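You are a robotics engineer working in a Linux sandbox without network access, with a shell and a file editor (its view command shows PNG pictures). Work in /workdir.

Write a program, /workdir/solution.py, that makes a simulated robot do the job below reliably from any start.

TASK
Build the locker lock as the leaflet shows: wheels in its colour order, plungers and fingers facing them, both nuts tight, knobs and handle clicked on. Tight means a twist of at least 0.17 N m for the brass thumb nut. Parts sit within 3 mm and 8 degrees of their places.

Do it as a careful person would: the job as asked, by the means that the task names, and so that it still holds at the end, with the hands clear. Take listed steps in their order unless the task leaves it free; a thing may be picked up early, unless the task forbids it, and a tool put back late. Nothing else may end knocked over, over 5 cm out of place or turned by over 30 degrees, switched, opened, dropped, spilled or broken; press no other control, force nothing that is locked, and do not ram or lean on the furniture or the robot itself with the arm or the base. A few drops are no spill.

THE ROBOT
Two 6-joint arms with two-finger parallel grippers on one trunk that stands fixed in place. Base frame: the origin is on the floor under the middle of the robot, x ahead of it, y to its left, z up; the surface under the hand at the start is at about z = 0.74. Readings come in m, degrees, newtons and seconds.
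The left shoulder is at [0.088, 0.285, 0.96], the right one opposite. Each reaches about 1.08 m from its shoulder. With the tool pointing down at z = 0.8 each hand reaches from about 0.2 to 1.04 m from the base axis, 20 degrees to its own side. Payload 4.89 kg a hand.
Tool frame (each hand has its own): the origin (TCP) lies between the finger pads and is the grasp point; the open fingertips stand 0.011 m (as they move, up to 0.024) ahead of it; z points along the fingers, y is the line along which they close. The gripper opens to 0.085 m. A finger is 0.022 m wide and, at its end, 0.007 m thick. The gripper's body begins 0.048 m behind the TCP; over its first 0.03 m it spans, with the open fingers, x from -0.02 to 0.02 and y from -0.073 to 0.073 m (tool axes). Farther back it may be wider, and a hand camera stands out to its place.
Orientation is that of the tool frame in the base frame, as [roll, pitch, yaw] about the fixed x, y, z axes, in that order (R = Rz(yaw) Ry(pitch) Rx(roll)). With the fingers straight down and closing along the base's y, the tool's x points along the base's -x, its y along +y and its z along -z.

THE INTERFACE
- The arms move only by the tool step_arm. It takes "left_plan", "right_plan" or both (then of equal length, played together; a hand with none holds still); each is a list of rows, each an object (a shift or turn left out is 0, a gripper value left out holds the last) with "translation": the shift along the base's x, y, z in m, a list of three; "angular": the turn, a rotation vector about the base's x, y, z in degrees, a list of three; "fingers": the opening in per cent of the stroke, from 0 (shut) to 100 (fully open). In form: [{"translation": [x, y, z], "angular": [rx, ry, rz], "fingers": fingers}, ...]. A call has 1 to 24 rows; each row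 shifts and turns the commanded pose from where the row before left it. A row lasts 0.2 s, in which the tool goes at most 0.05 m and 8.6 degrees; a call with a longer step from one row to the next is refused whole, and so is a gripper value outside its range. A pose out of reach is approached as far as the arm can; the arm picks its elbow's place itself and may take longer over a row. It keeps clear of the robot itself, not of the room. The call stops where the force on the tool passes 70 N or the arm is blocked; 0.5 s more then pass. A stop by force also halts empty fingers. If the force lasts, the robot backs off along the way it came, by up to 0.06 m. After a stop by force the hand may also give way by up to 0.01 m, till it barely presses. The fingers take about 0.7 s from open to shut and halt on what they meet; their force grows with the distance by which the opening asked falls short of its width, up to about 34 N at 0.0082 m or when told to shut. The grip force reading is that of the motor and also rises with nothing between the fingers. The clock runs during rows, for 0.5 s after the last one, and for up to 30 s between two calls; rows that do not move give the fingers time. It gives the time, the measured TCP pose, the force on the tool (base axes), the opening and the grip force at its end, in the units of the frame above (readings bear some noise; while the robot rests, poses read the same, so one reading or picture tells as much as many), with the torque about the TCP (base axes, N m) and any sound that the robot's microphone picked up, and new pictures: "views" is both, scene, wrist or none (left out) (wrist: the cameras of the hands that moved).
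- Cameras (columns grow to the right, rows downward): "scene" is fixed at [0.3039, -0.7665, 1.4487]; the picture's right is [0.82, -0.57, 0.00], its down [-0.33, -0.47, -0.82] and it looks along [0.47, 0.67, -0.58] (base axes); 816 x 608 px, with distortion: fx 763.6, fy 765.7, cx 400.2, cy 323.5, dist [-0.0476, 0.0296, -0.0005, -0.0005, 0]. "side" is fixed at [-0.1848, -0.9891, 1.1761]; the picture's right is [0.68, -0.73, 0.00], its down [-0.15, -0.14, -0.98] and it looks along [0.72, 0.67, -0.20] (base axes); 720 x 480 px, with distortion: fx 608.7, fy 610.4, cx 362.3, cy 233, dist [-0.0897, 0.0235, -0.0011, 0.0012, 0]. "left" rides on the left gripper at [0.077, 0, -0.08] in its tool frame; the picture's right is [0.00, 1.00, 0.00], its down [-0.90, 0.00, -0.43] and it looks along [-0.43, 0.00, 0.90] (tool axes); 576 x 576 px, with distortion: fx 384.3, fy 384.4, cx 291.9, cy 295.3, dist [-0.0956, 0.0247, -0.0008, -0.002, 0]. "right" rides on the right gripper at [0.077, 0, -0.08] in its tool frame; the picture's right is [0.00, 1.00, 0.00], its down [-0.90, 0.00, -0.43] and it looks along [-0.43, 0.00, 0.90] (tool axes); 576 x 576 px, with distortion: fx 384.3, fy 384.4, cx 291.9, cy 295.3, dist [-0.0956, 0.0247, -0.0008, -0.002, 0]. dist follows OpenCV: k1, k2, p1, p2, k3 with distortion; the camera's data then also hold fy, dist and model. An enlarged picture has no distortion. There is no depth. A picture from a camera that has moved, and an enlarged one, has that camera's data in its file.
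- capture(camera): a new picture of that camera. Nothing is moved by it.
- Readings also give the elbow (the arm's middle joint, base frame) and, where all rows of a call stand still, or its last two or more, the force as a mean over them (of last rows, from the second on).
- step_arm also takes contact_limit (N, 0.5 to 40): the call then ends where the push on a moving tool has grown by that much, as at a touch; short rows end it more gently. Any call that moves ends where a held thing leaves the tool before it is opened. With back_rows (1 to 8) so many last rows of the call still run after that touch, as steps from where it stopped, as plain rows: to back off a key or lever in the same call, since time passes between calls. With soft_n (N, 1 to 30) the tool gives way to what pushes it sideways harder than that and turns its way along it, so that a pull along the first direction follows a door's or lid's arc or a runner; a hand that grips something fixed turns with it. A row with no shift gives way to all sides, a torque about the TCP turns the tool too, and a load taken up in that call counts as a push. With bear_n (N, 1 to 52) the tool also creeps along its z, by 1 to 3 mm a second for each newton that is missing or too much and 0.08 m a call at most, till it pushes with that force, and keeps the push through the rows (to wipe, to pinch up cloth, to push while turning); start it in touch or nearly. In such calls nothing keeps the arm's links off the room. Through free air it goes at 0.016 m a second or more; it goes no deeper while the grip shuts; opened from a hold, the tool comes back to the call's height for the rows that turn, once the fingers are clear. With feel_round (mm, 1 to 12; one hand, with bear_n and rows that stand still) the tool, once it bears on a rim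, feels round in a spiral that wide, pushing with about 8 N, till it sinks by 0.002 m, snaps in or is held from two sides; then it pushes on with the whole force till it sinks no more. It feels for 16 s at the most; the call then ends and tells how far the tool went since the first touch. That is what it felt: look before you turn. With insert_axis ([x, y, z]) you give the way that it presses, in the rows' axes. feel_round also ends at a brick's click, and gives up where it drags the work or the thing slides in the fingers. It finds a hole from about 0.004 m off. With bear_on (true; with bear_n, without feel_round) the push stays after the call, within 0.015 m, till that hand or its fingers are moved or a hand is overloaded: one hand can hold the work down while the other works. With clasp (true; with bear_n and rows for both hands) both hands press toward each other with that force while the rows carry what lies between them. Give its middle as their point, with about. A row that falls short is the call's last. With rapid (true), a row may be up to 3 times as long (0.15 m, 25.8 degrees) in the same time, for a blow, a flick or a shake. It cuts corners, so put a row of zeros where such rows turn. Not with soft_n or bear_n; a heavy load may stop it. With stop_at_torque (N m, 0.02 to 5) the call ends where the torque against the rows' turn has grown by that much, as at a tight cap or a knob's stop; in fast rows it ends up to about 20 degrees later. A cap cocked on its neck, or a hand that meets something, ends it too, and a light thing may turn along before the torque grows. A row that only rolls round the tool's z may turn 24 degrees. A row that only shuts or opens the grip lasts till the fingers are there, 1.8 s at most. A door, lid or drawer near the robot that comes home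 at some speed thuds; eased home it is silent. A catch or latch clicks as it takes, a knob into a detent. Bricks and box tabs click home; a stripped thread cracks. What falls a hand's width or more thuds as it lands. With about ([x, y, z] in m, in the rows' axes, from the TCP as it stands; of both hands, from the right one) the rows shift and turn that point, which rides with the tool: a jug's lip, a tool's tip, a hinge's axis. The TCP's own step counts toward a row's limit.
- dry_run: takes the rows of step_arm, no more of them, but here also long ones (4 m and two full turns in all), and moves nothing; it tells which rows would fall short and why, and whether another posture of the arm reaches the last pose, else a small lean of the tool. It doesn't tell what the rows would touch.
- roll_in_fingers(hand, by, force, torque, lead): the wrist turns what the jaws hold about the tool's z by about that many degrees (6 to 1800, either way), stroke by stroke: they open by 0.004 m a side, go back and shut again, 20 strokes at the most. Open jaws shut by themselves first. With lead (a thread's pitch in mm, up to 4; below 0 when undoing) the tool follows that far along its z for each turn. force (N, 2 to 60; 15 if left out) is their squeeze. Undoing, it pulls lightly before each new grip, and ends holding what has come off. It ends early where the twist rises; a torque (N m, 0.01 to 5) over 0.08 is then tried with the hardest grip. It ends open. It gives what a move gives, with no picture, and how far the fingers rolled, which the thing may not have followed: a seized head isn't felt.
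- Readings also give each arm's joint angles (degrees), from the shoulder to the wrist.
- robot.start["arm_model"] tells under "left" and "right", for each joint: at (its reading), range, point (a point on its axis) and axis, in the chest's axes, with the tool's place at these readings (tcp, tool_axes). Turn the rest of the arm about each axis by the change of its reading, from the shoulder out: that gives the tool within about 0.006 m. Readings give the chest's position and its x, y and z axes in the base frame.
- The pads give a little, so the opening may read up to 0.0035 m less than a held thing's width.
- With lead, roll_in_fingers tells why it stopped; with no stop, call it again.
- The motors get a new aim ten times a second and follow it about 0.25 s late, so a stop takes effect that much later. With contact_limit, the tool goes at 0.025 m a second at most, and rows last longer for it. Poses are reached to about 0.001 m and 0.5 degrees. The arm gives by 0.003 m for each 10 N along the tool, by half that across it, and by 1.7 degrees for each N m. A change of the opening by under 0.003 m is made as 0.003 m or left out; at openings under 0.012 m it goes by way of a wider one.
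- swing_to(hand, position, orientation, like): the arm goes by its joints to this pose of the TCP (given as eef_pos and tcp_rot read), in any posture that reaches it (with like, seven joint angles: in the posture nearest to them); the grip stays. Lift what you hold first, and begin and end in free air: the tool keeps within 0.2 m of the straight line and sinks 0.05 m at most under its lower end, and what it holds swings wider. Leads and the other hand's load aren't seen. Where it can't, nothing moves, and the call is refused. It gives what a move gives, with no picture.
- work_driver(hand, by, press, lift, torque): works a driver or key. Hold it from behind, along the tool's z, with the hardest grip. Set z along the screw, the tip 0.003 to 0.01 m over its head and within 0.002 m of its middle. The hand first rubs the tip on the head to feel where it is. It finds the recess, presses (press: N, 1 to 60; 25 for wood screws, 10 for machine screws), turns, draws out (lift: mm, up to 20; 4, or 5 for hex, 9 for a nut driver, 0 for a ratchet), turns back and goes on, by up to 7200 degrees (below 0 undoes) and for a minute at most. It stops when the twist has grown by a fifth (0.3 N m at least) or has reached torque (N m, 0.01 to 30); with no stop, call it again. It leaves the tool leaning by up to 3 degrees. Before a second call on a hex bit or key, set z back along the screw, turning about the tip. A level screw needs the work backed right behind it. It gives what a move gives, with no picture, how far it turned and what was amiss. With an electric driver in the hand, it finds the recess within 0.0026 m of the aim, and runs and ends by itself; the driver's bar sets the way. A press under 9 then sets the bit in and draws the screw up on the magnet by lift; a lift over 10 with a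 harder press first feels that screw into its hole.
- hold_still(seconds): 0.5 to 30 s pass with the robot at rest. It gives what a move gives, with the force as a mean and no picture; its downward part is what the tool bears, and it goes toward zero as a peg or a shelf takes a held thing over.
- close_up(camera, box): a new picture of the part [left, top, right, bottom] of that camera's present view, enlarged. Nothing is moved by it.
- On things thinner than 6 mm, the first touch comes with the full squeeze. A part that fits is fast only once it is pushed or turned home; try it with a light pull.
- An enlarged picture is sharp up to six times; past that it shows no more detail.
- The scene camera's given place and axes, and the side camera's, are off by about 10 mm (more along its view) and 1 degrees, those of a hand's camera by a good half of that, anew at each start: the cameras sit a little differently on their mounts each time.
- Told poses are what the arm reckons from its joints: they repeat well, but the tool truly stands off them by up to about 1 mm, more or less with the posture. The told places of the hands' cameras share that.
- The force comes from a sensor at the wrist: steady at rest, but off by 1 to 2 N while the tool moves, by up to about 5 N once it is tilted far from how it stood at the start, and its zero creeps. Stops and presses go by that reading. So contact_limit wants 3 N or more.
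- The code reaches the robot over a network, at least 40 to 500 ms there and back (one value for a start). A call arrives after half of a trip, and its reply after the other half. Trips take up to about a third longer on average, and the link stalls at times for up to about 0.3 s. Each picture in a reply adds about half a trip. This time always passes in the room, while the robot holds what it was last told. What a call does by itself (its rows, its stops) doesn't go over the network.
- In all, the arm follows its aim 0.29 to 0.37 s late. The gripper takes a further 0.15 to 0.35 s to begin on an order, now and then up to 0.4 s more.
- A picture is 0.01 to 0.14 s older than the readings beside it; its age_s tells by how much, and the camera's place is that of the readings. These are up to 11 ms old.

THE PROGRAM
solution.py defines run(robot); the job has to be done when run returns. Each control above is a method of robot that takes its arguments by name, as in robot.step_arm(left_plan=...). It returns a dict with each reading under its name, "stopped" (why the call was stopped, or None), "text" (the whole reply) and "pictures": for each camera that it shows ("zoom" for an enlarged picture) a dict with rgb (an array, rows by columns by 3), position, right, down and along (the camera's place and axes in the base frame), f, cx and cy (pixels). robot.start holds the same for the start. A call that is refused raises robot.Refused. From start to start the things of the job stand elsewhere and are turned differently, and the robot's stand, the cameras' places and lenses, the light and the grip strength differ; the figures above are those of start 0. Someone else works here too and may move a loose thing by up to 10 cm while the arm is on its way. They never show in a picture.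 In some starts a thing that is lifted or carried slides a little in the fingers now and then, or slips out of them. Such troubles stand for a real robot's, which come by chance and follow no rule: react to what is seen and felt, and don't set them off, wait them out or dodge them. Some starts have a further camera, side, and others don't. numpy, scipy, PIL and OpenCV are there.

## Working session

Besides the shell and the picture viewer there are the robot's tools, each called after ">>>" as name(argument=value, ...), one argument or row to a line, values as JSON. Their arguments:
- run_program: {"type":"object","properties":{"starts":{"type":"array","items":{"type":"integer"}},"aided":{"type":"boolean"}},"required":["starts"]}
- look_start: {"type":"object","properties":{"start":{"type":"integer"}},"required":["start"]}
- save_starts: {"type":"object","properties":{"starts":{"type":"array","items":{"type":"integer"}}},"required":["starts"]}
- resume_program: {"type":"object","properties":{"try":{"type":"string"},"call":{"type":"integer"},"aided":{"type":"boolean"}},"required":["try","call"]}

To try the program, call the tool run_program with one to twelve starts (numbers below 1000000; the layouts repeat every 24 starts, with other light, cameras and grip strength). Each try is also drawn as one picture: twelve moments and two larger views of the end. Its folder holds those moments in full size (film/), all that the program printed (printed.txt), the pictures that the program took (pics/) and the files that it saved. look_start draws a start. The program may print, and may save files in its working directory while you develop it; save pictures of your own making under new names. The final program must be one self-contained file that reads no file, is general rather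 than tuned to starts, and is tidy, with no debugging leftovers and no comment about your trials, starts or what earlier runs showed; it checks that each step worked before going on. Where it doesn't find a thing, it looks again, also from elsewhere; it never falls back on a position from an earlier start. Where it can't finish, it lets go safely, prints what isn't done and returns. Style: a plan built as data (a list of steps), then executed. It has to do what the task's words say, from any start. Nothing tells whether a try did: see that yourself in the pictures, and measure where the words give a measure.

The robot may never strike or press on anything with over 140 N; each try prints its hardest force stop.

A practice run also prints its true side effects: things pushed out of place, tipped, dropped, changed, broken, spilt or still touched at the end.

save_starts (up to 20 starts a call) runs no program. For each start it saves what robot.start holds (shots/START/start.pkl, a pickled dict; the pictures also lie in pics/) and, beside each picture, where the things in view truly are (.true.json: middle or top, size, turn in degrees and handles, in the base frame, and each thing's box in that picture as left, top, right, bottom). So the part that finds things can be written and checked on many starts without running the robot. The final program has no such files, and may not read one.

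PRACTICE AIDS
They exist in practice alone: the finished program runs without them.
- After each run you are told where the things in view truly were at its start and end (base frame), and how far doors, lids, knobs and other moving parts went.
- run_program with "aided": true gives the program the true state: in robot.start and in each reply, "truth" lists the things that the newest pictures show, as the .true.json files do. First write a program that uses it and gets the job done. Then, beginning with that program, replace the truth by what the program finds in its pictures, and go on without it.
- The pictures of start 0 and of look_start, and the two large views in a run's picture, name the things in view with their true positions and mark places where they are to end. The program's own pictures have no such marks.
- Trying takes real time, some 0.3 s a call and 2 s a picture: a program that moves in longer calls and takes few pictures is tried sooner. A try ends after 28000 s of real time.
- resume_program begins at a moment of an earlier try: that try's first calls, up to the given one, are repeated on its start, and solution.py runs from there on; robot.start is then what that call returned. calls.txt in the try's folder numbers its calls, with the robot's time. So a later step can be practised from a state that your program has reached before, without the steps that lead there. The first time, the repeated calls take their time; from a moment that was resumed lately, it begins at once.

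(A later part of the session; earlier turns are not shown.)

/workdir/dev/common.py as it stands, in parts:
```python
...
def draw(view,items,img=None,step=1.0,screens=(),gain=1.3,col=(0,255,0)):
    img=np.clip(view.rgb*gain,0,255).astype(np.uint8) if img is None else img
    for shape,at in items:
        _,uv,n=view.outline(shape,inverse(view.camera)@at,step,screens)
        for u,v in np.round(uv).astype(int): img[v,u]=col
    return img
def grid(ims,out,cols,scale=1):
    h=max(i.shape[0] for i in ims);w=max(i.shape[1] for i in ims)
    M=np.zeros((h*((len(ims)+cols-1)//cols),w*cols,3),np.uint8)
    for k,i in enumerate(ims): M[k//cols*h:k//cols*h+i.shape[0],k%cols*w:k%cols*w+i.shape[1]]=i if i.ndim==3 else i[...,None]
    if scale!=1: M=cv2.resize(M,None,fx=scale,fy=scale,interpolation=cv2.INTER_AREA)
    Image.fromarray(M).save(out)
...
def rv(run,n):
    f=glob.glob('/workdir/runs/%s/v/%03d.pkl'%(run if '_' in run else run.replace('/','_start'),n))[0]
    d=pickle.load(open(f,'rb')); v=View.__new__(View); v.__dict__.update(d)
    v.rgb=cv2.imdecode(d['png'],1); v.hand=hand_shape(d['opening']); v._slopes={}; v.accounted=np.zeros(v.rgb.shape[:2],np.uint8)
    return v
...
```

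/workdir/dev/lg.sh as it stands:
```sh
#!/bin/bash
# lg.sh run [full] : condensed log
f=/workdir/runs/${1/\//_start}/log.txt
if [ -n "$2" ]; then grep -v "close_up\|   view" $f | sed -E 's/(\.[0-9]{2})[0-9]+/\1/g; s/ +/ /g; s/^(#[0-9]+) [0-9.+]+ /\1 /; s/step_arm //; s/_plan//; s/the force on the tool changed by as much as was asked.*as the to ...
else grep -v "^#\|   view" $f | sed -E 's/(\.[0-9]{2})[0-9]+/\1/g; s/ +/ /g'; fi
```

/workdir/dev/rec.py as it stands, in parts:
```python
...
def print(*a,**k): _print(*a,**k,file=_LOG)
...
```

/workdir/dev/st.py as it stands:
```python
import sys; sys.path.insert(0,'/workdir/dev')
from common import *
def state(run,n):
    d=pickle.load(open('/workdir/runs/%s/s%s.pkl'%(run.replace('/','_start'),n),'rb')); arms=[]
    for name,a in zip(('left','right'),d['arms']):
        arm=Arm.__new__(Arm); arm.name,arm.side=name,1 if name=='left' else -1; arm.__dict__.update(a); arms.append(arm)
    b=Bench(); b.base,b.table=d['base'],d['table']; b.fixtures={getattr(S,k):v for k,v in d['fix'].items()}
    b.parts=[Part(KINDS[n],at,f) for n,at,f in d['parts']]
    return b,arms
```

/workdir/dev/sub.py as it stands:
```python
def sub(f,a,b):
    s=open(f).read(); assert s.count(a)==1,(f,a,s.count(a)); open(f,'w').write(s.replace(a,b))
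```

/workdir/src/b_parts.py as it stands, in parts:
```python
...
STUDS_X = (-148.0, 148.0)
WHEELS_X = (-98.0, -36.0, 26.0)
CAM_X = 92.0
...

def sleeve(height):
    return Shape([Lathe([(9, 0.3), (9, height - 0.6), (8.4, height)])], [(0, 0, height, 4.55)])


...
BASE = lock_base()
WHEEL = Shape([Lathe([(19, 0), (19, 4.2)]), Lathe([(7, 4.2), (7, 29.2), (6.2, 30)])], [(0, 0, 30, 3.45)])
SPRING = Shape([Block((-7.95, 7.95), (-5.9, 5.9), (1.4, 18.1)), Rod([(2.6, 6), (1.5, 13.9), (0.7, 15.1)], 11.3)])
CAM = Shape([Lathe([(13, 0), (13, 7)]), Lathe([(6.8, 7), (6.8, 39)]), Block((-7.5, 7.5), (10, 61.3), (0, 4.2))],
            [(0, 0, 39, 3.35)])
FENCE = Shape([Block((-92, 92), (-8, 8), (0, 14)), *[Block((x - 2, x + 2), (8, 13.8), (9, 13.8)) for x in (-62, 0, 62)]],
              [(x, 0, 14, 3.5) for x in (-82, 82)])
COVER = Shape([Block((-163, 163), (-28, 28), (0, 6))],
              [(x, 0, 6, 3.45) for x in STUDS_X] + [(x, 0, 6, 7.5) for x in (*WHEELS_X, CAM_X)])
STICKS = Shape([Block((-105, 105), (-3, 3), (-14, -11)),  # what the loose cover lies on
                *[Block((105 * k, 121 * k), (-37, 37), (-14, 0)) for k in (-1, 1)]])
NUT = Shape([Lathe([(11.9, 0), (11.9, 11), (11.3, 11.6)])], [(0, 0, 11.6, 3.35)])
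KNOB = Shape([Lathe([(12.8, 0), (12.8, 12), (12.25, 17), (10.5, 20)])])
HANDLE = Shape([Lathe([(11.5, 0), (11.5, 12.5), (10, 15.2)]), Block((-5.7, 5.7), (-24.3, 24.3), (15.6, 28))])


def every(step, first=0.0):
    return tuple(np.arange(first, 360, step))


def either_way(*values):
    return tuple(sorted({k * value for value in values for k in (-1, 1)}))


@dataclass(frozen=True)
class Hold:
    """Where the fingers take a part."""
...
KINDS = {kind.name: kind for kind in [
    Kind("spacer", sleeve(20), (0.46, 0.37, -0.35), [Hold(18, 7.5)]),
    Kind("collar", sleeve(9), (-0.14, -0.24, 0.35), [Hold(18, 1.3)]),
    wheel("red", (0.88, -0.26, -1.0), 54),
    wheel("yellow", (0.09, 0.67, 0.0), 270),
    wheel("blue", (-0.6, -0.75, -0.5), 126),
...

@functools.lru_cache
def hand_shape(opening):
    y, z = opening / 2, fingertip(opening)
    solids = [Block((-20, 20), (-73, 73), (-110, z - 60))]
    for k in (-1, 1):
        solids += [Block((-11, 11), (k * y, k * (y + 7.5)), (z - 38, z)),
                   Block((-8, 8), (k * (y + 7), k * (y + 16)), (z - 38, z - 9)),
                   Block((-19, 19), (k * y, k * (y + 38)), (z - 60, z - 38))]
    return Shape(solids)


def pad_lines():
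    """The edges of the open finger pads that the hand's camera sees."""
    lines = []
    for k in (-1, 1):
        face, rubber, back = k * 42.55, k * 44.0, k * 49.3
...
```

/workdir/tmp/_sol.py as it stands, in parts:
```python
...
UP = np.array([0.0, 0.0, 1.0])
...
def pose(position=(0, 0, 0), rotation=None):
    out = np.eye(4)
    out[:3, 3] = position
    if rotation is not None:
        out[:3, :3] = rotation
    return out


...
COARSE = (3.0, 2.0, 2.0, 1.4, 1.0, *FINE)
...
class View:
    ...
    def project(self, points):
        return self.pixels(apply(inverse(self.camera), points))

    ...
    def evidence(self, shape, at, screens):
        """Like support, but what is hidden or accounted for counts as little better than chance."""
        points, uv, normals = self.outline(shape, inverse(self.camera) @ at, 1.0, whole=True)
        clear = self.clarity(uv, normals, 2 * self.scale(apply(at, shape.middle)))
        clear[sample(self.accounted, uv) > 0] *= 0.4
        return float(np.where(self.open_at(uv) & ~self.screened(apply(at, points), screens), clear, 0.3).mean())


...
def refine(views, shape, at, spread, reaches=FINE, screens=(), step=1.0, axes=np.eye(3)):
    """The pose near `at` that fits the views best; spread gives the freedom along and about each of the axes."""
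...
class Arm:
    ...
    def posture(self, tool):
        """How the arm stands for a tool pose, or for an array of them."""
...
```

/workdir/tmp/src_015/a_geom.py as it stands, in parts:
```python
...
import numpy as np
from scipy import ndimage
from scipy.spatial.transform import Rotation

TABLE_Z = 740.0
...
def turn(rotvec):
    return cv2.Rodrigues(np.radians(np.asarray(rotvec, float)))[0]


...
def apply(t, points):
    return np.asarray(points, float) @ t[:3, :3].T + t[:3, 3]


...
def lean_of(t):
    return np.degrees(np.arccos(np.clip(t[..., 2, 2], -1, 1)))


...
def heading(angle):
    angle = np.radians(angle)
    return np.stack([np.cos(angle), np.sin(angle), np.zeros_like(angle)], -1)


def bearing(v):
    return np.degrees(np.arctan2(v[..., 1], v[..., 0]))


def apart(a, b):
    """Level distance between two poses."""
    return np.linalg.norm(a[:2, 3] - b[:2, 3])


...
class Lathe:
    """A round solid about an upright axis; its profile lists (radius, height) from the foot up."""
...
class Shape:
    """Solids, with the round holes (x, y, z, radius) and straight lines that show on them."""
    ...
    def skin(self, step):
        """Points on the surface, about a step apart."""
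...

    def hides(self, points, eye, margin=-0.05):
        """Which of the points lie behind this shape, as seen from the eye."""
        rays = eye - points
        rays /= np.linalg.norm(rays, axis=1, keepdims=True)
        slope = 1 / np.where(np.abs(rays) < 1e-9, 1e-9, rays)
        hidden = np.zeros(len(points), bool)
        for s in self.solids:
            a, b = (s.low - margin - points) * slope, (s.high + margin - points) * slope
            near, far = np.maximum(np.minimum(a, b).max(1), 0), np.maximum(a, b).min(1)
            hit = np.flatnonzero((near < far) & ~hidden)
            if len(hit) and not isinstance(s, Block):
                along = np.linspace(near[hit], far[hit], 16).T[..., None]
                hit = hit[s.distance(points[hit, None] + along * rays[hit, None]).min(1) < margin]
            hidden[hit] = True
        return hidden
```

View /workdir/tmp/m1.png

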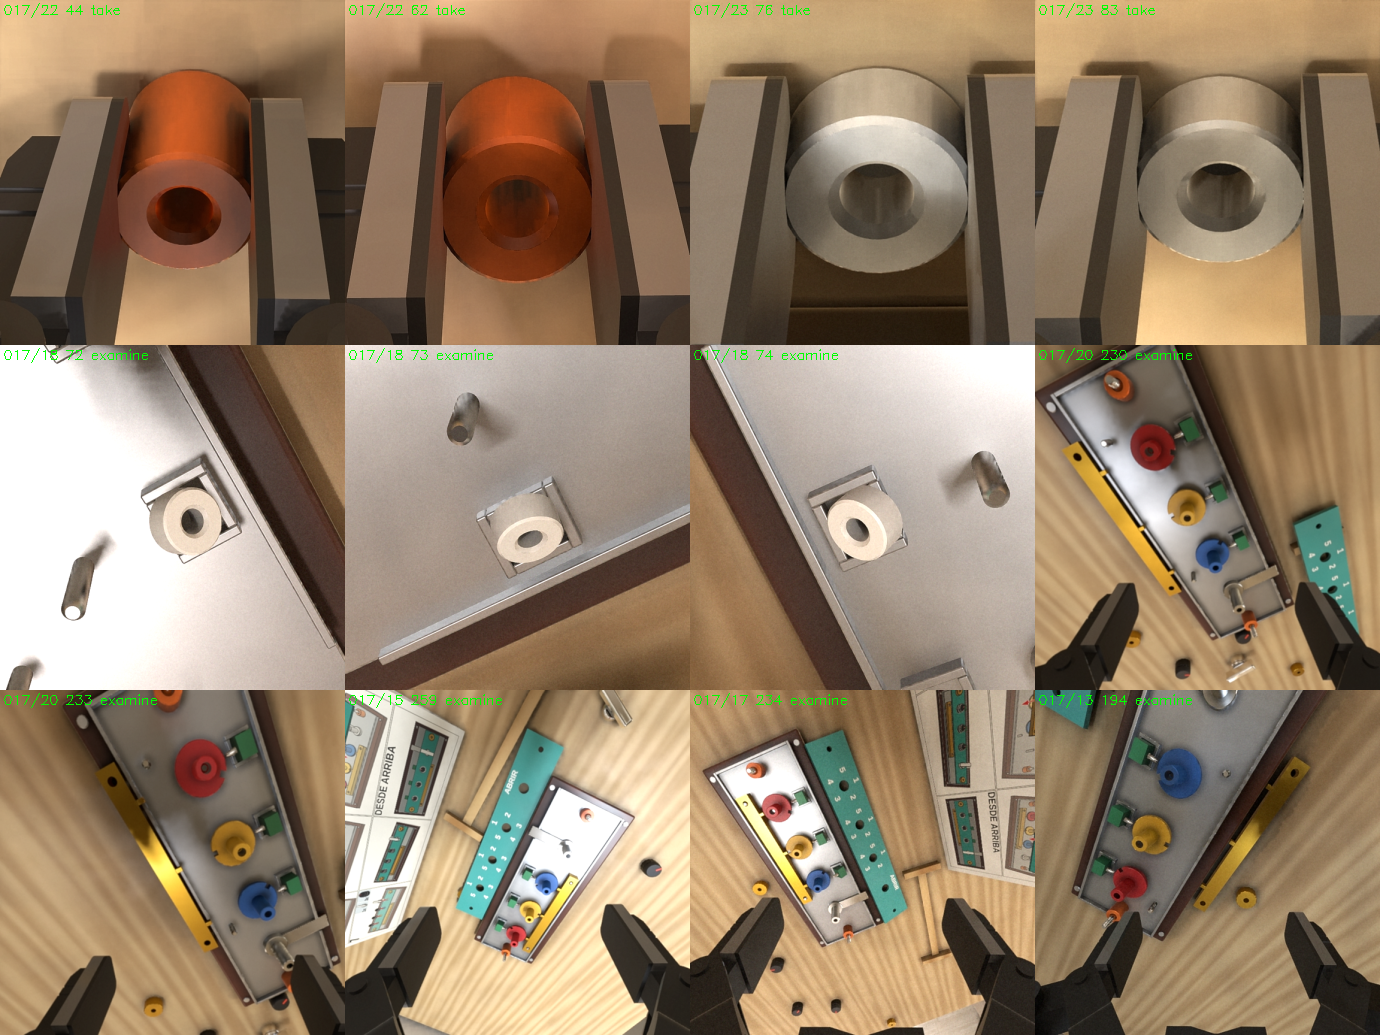

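```bash
cd /workdir; dev/lg.sh 017/12 f | grep -B7 -m1 "nut did not come up" | cut -c1-260; echo; dev/lg.sh 017/14 f | grep -B9 -m2 "cover did not come up" | cut -c1-260; echo;  dev/lg.sh 017/14 f | grep -B7 -m1 "shut to 0 mm on the click" | cut -c1-260; echo; dev/lg.sh 017/19 f | grep -B7 -m1 "shut to 0 mm on the click" | cut -c1-260
```

```text
MOVE nut right 6.34 None 71.56 32 rough
#472 {right: 11} t=1128.4 [786.4 -198.0 836.9] [-180.0 17.9 147.6] F[-0.1 2.0 1.2] M[-0.23 0.0 -0.05] w31.9/0.1 
 confirm nut 0.88 [-0.48 0.36 0. 0. 0. 0. ] False
#474 {right: 16 contact_limit: 6} t=1132.6 [802.1 -209.5 774.9] [-180.0 17.9 147.6] F[-0.4 1.6 0.9] M[-0.19 -0.05 -0.01] w31.9/0.1 
#475 {right: 1} t=1134.0 [802.0 -209.4 776.1] [-180.0 17.9 147.6] F[-0.7 2.1 3.6] M[-0.24 0.0 -0.05] w22.5/23.8 
#476 {right: 3 contact_limit: 15} t=1135.2 [802.5 -209.0 789.6] [-180.0 17.9 147.6] F[-0.5 2.0 0.5] M[-0.25 -0.09 -0.04] w0.0/19.0 stopped in row 3 (right hand): the held thing left the tool; the commanded pose is now the measured one
#477 {right: 5} t=1136.9 [791.9 -202.6 827.1] [-180.0 17.9 147.6] F[-0.4 2.2 0.8] M[-0.26 -0.06 -0.06] w0.0/19.4 
SETBACK the nut did not come up

MOVE cover right 4.57 seat 8.99 66.0 
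#651 {left: 17} t=1440.0 [370.5 309.3 998.9] [179.9 0.1 179.9] F[-1.0 0.2 0.7] M[0.03 -0.16 -0.03] w85.1/0.1 
#652 {right: 19} t=1444.6 [971.6 -185.8 831.8] [-170.7 0.0 -87.0] F[1.2 1.0 0.9] M[-0.12 0.18 -0.04] w66.4/0.1 
 confirm cover 1.0 [ 1.6 -0.05 0. 0. 0. 0.09] False
#654 {right: 17 contact_limit: 6} t=1449.2 [983.4 -185.3 767.4] [-170.7 0.0 -87.0] F[1.4 0.6 1.1] M[-0.09 0.23 0.0] w66.4/0.1 
#655 {right: 1} t=1451.1 [983.1 -185.5 768.1] [-171.0 0.0 -87.1] F[1.1 -0.4 0.8] M[-0.02 0.19 -0.09] w56.0/43.1 
 taken 56.0 0.99 [-0.16 0.56 0. -0. 0. -0.2 ] False
#657 {right: 3 contact_limit: 15} t=1452.7 [983.1 -185.6 783.1] [-171.1 0.0 -87.0] F[1.2 0.2 -0.1] M[-0.02 0.22 -0.01] w34.7/2.4 stopped in row 3 (right hand): the held thing left the tool; the commanded pose is now the measured one
#658 {right: 5} t=1454.4 [976.5 -185.8 822.8] [-171.1 0.0 -87.0] F[1.0 0.6 0.7] M[-0.08 0.16 -0.01] w0.0/34.8 
SETBACK the cover did not come up
--
 examine cover [1014.38 -180.64 750. ] 175 0.79 [1011.21 -178.45 755.83] 0.0 -86.98
MOVE cover right 13.60 seat 42.08 72.87 
#670 {right: 11} t=1510.2 [1001.2 -232.8 819.9] [176.2 -42.1 84.4] F[1.2 -0.5 2.3] M[-0.14 0.12 0.15] w73.3/0.1 
 confirm cover 0.97 [-0.11 0.13 0. 0. 0. -0.02] False
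#672 {right: 17 contact_limit: 6} t=1514.8 [1009.4 -189.9 771.6] [176.2 -42.1 84.4] F[1.4 -0.6 2.5] M[-0.13 0.13 0.16] w73.3/0.1 
#673 {right: 1} t=1516.9 [1009.6 -189.8 772.2] [175.8 -42.1 84.9] F[0.8 -0.2 5.0] M[-0.16 0.07 0.17] w58.3/43.3 
 taken 58.3 0.99 [-0.77 -0.93 0. -0. -0. 7.27] False
#675 {right: 3 contact_limit: 15} t=1518.5 [1009.4 -189.6 786.4] [176.0 -42.1 84.7] F[1.5 -0.7 2.0] M[-0.09 0.15 0.17] w47.5/0.0 stopped in row 3 (right hand): the held thing left the tool; the commanded pose is now the measured one
#676 {right: 5} t=1520.2 [1004.4 -215.9 815.9] [176.0 -42.1 84.7] F[1.4 -0.6 2.6] M[-0.15 0.16 0.15] w0.0/35.4 
SETBACK the cover did not come up

#382 {left: 17} t=853.1 [370.8 308.2 999.3] [-180.0 0.1 -179.8] F[-0.2 1.3 -0.7] M[-0.15 -0.03 -0.02] w21.6/0.0 
#383 {right: 24} t=858.7 [660.9 116.2 809.1] [179.7 -50.2 -21.3] F[1.1 2.5 0.5] M[-0.25 0.23 -0.3] w29.5/0.1 
#384 {right: 2} t=859.8 [661.0 116.0 809.4] [179.8 -50.2 -21.4] F[0.8 2.5 0.7] M[-0.26 0.24 -0.29] w29.5/0.0 
 confirm click spring 0.82 [-1.11 0.09 0. 0. 0. 0. ] False
#386 {right: 16 contact_limit: 6} t=863.9 [705.7 98.4 767.3] [179.8 -50.2 -21.4] F[0.4 2.6 0.5] M[-0.26 0.17 -0.28] w29.5/0.1 
#387 {right: 1} t=865.3 [705.7 98.4 767.3] [-179.5 -50.0 -21.9] F[0.6 2.4 0.7] M[-0.24 0.19 -0.26] w0.0/34.7 
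#388 {right: 6} t=867.2 [676.5 109.7 792.7] [-179.5 -50.0 -21.9] F[1.9 2.8 0.6] M[-0.26 0.35 -0.39] w0.0/35.5 
SETBACK the fingers shut to 0 mm on the click spring

 examine click spring [716.93 127.19 750. ] 26 0.89 [717.66 126.63 751.89] 94.02 -126.50
MOVE click spring left 10.88 None 52.02 24 rough
#482 {left: 20} t=1145.8 [725.7 109.6 815.8] [179.8 -42.0 143.4] F[0.0 -0.8 1.3] M[-0.03 -0.08 -0.07] w24.2/0.1 
 confirm click spring 0.94 [ 0.4 -0.29 0. 0. 0. 0. ] False
#484 {left: 18 contact_limit: 6} t=1148.1 [732.4 109.4 799.6] [179.8 -41.9 142.9] F[0.1 -0.5 1.3] M[-0.07 -0.07 -0.04] w24.2/0.1 left hand out of reach approached as far as the arm can: row 7 (row 7: joint 3 at its end (1 is at the shoulder); short by 0.02 m a
#485 {left: 1} t=1149.4 [732.2 109.4 799.7] [179.8 -41.9 142.9] F[-0.1 -0.7 1.0] M[-0.03 -0.06 -0.07] w0.0/26.4 
#486 {left: 5} t=1151.1 [723.3 107.8 830.1] [179.8 -41.9 142.9] F[0.5 -0.7 1.3] M[-0.05 -0.02 -0.04] w0.0/26.3 
SETBACK the fingers shut to 0 mm on the click spring
```

```bash
cd /workdir; export OMP_NUM_THREADS=1; grep -h "out of reach" runs/01[67]_start*/log.txt | wc -l; grep -c "out of reach" runs/01[567]_start*/log.txt | grep -v ":0"; grep -h "out of reach" runs/01[67]_start*/log.txt | cut -c1-600 | head; cat > tmp/t4.py <<'E'
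import sys; sys.path.insert(0,'dev')
from st import *
b,arms=state('017/19','10x')
a=arms[0]
for p in ([725.7,109.6,815.8],[732.4,109.4,799.6]):
    t=pose(p,Rotation.from_euler('xyz',[179.8,-41.9,142.9],degrees=True).as_matrix()); print(t[:3,2],a.posture(t))
    print(a.posture(t@pose(40*UP)))
E
python3 tmp/t4.py
```

```text
3
runs/016_start12/log.txt:2
runs/017_start19/log.txt:1
#354 914+2.7 step_arm {'right_plan': 8, 'contact_limit': 7} t=640.7 [965.6, -73.3, 801.2] [179.7, -42.1, 91.4] F[-0.8, -2.1, -1.4] M[0.11, -0.07, -0.12] w58.0/21.2 right hand out of reach, approached as far as the arm can: row 5 (row 5: joint 3 at its end (1 is at the shoulder); short by 0.02 m and 0.0 degrees)
#355 917+5.9 step_arm {'right_plan': 16, 'contact_limit': 7} t=644.6 [965.2, -75.6, 776.6] [-180.0, -42.2, 91.2] F[-0.2, -2.1, 0.8] M[0.25, 0.02, -0.12] w58.0/21.7 right hand out of reach, approached as far as the arm can: row 15 (row 15: joint 3 at its end (1 is at the shoulder); short by 0.02 m and 0.0 degrees) | stopped in row 16 (right hand): the force on the tool changed by as much as was asked; the commanded pose now lies on the row's line, as far along as the tool got
#484 2562+2.5 step_arm {'left_plan': 18, 'contact_limit': 6} t=1148.1 [732.4, 109.4, 799.6] [179.8, -41.9, 142.9] F[0.1, -0.5, 1.3] M[-0.07, -0.07, -0.04] w24.2/0.1 left hand out of reach, approached as far as the arm can: row 7 (row 7: joint 3 at its end (1 is at the shoulder); short by 0.024 m and 0.0 degrees)Traceback (most recent call last):
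  File "/workdir/tmp/t4.py", line 3, in <module>
    b,arms=state('017/19','10x')
           ~~~~~^^^^^^^^^^^^^^^^
  File "/workdir/dev/st.py", line 4, in state
    d=pickle.load(open('/workdir/runs/%s/s%s.pkl'%(run.replace('/','_start'),n),'rb')); arms=[]
                  ~~~~^^^^^^^^^^^^^^^^^^^^^^^^^^^^^^^^^^^^^^^^^^^^^^^^^^^^^^^^^^^^^^^
FileNotFoundError: [Errno 2] No such file or directory: '/workdir/runs/017_start19/s10x.pkl'
```

```bash
cd /workdir; export OMP_NUM_THREADS=1; ls runs/017_start19/*.pkl | xargs -n1 basename | tr '\n' ' '; cat > tmp/t4.py <<'E'
import sys; sys.path.insert(0,'dev')
from st import *
b,arms=state('017/19','8')
a=arms[0]
for p in ([725.7,109.6,815.8],[732.4,109.4,799.6]):
    t=pose(p,Rotation.from_euler('xyz',[179.8,-41.9,142.9],degrees=True).as_matrix()); print(t[:3,2],a.posture(t))
    print(a.posture(t@pose(40*UP)))
b,arms=state('016/12','14')
a=arms[1]
for p in ([965.6, -73.3, 801.2],[965.2, -75.6, 776.6]):
    t=pose(p,Rotation.from_euler('xyz',[179.8,-42.1,91.3],degrees=True).as_matrix()); print(t[:3,2],a.posture(t))
E
python3 tmp/t4.py; dev/lg.sh 017/19 f | grep -B3 "examine click spring .716" | cut -c1-200;  dev/lg.sh 016/12 f | grep -B14 -A6 "^#354 " | cut -c1-200
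```

```text
s0.pkl s0x.pkl s1.pkl s1x.pkl s2.pkl s3.pkl s4.pkl s5.pkl s6.pkl s7.pkl s8.pkl s8x.pkl s9.pkl s9x.pkl [-0.53  0.41 -0.74] Posture(slack=np.float64(3.982176133888288), roll=np.float64(-13.993532409139991), room=np.float64(480.02400361713603))
Posture(slack=np.float64(33.74072873868113), roll=np.float64(-14.443294279912315), room=np.float64(464.06865228375455))
[-0.53  0.41 -0.74] Posture(slack=np.float64(-0.23199775837940706), roll=np.float64(-14.09150646223187), room=np.float64(480.2813591827928))
Posture(slack=np.float64(28.938667404832586), roll=np.float64(-14.541226002774874), room=np.float64(464.32936422714283))
[-0.01  0.67 -0.74] Posture(slack=np.float64(-0.3632739009204897), roll=np.float64(-92.68882179700441), room=np.float64(10032.612472730538))
[-0.01  0.67 -0.74] Posture(slack=np.float64(0.6511270916900003), roll=np.float64(-92.49737954708664), room=np.float64(10034.912472730539))
 try 0.9 [717.66 126.63 751.89] 94 -127
 try 0.81 [717.46 126.73 752.11] 87 52
 try 0.81 [717.46 126.73 752.11] 87 52
 examine click spring [716.93 127.19 750. ] 26 0.89 [717.66 126.63 751.89] 94.02 -126.50
 review click spring [0.32 0.28 0.04 0. 0. 0.78] [] [0.96 0.95]
MOVE cover right 7.22 seat 41.99 74.39 
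#343 {right: 19} t=620.1 [979.3 -110.0 821.4] [-179.9 -42.0 78.7] F[-0.1 -1.2 1.1] M[0.08 0.01 -0.03] w75.2/0.0 
 confirm cover 0.99 [-0.95 0.55 0. 0. 0. -0.18] False
#345 {right: 17 contact_limit: 6} t=624.8 [986.1 -66.8 772.7] [-179.9 -41.9 78.8] F[0.0 -1.7 1.0] M[0.13 0.02 0.0] w75.2/0.1 
#346 {right: 1} t=626.9 [986.1 -66.8 773.7] [179.8 -42.0 78.7] F[0.3 -2.4 3.8] M[0.21 0.0 0.24] w58.8/23.3 
 taken 58.8 0.17 [-0.29 -0.46 0. -0. -0. 0.04] False
#348 {right: 3 contact_limit: 15} t=628.5 [986.2 -66.1 787.3] [180.0 -41.9 78.4] F[0.1 -1.9 -2.3] M[0.19 0.02 -0.02] w58.4/22.0 
#349 {right: 13} t=632.6 [850.4 68.8 831.5] [179.7 -42.0 89.9] F[-0.1 -2.7 -1.4] M[0.18 0.0 -0.06] w58.4/21.7 
 held 58.4 0.7 0.14
 slid 0.28 [2.99 1.02 0. 0. 0. 0.12]
#351 {right: 3 contact_limit: 15} t=634.7 [850.5 68.9 846.4] [179.7 -42.0 89.9] F[-0.5 -1.8 -1.8] M[0.13 -0.03 -0.1] w58.4/22.2 
#352 {right: 12} t=638.6 [962.9 -75.3 804.4] [179.7 -41.8 91.5] F[-0.7 -2.3 -1.6] M[0.15 -0.05 -0.1] w58.0/22.3 
 held 58.0 0.28 0.22
#354 {right: 8 contact_limit: 7} t=640.7 [965.6 -73.3 801.2] [179.7 -42.1 91.4] F[-0.8 -2.1 -1.4] M[0.11 -0.07 -0.12] w58.0/21.2 right hand out of reach approached as far as the arm can: row 5 (row 5:
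 aimed [-19.41 -5.97 28. 0.01 0.04 -0.17]
#355 {right: 16 contact_limit: 7} t=644.6 [965.2 -75.6 776.6] [-180.0 -42.2 91.2] F[-0.2 -2.1 0.8] M[0.25 0.02 -0.12] w58.0/21.7 right hand out of reach approached as far as the arm can: row 15 (row 1
 lowered [-19.89 -8.24 3.41 0.1 0.27 -0.16] [-0.2 -2.1 0.8] 0
#356 {right: 1} t=645.5 [964.9 -75.7 776.5] [-179.9 -42.2 91.1] F[0.6 -2.0 3.4] M[0.26 0.06 -0.16] w58.0/21.7 
#357 {right: 1} t=648.1 [964.3 -76.0 776.6] [-179.8 -42.2 91.1] F[-0.6 -2.6 1.0] M[0.22 -0.05 -0.11] w62.4/0.0 
#358 {right: 6} t=650.0 [965.8 -119.0 823.4] [179.5 -42.1 91.6] F[-0.6 -1.2 1.1] M[0.08 -0.04 -0.11] w62.4/0.0 
```

```bash
cd /workdir; cp -r src tmp/src_017; cat > tmp/e1.py <<'E'
import sys; sys.path.insert(0,'dev')
from sub import sub
sub('src/a_geom.py','from scipy import ndimage\n','from scipy import ndimage\nfrom scipy.spatial import ConvexHull\n')
sub('src/a_geom.py','''    def hides(self, points, eye, margin=-0.05):
''','''    @functools.lru_cache
    def rests(self):
        """The turns that lay the shape on a face on which it stays, and how far it may be tipped from each."""
        hull, found = self.hull() - self.skin(2).mean(0), []
        for up in np.unique(-ConvexHull(hull).equations[:, :3].round(5), axis=0):
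            rest = pose(rotation=turn(np.degrees(np.arccos(up[2])) * heading(bearing(up) - 90)))
            points = apply(rest, hull)
            foot = points[points[:, 2] < points[:, 2].min() + 0.1]
            steady = np.degrees(np.arctan2((foot @ heading(every(5)).T).max(0).min(), -foot[0, 2]))
            if steady > 2.5:
                found.append((rest, steady))
        return tuple(map(np.array, zip(*found)))

    def hides(self, points, eye, margin=-0.05):
''')
sub('src/b_parts.py','''def every(step, first=0.0):
    return tuple(np.arange(first, 360, step))


def either_way(*values):
    return tuple(sorted({k * value for value in values for k in (-1, 1)}))


''','')
sub('src/a_geom.py','''def apart(a, b):
''','''def every(step, first=0.0):
    return tuple(np.arange(first, 360, step))


def either_way(*values):
    return tuple(sorted({k * value for value in values for k in (-1, 1)}))


def apart(a, b):
''')
sub('src/b_parts.py','''def sleeve(height):
    return Shape([Lathe([(9, 0.3), (9, height - 0.6), (8.4, height)])], [(0, 0, height, 4.55)])
''','''def bores(radius, height, xs=(0,)):
    return [(x, 0, z, radius) for x in xs for z in (0, height)]


def sleeve(height):
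    return Shape([Lathe([(9, 0.3), (9, height - 0.6), (8.4, height)])], bores(4.55, height))
''')
sub('src/b_parts.py','[(0, 0, 30, 3.45)]','bores(3.45, 30)')
sub('src/b_parts.py','''(0, 4.2))],
            [(0, 0, 39, 3.35)])''','''(0, 4.2))], bores(3.35, 39))''')
sub('src/b_parts.py','[(x, 0, 14, 3.5) for x in (-82, 82)]','bores(3.5, 14, (-82, 82))')
sub('src/b_parts.py','''(0, 6))],
              [(x, 0, 6, 3.45) for x in STUDS_X] + [(x, 0, 6, 7.5) for x in (*WHEELS_X, CAM_X)])''','''(0, 6))], bores(3.45, 6, STUDS_X) + bores(7.5, 6, (*WHEELS_X, CAM_X)))''')
sub('src/b_parts.py','[(0, 0, 11.6, 3.35)]','bores(3.35, 11.6)')
sub('src/b_parts.py','(10.5, 20)])])','(10.5, 20)])], [(0, 0, 0, 7.5)])')
sub('src/b_parts.py','(15.6, 28))])','(15.6, 28))],\n               [(0, 0, 0, 7.5)])')
E
python3 tmp/e1.py; export OMP_NUM_THREADS=1; cat > tmp/t4.py <<'E'
import sys; sys.path.insert(0,'dev')
from st import *
for k in KINDS.values():
    r,s=k.shape.rests()
    print(k.name,len(r),sorted({(round(lean_of(a)),round(bearing(a[2,:3])) if k.period else 0,round(b)) for a,b in zip(r,s)}))
# knob overlay at the true attitude
V=[rv('017/12',n) for n in (222,223,224)]
best=None
for yaw in range(0,360,15):
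    at=pose((709.5,217.5,752.8),turn(yaw*UP)@turn((93,0,0)))@pose(-KNOB.middle)
    at=refine(V,KNOB,at,(5,5,5,5,5,15),COARSE); e=np.mean([v.evidence(KNOB,at,[]) for v in V])
    if best is None or e>best[0]: best=(e,at)
print(best[0],lean_of(best[1]),apply(best[1],KNOB.middle))
def crop(v,at):
    u,w=v.project(apply(at,KNOB.middle)).astype(int); a=np.clip(v.rgb*2.2,0,255).astype(np.uint8); im=draw(v,[(KNOB,at)],a.copy(),step=1.5)
    return [cv2.resize(i[w-80:w+80,u-80:u+80],(400,400),interpolation=cv2.INTER_CUBIC) for i in (a,im)]
cs=[crop(v,best[1]) for v in V]
grid([c[0] for c in cs]+[c[1] for c in cs],'tmp/m1.png',3)
E
python3 tmp/t4.py
```

```text
spacer 27 [(0, 0, 41), (90, 0, 7), (90, 0, 8), (90, 0, 9), (90, 0, 10), (180, 0, 41)]
collar 27 [(0, 0, 63), (90, 0, 7), (90, 0, 8), (180, 0, 63)]
red wheel 27 [(0, 0, 71), (115, 0, 7), (115, 0, 8), (180, 0, 15)]
yellow wheel 27 [(0, 0, 71), (115, 0, 7), (115, 0, 8), (180, 0, 15)]
blue wheel 27 [(0, 0, 71), (115, 0, 7), (115, 0, 8), (180, 0, 15)]
click spring 11 [(0, 0, 23), (45, 90, 22), (90, -90, 44), (90, 0, 24), (90, 38, 15), (90, 142, 15), (90, 180, 24), (146, 90, 9), (146, 90, 10), (180, 0, 24)]
cam 7 [(0, 0, 67), (90, -175, 12), (90, -5, 12), (101, -174, 7), (101, -6, 7), (146, -115, 3), (147, -90, 11)]
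fence 6 [(0, 0, 46), (57, -90, 12), (90, 0, 4), (90, 90, 38), (90, 180, 4), (180, 0, 48)]
cover 4 [(0, 0, 84), (90, -90, 6), (90, 90, 6), (180, 0, 84)]
nut 27 [(0, 0, 63), (90, 0, 7), (90, 0, 8), (180, 0, 63)]
handle 10 [(0, 0, 34), (49, -101, 3), (49, 101, 3), (51, -90, 4), (51, 90, 4), (90, -90, 3), (90, 90, 3), (110, 0, 39), (111, 180, 37), (180, -180, 27)]
knob 27 [(0, 0, 52), (90, 0, 7), (90, 0, 8), (180, 0, 46)]
0.7886345067389282 95.80623589536114 [710.55 218.13 753.48]
```

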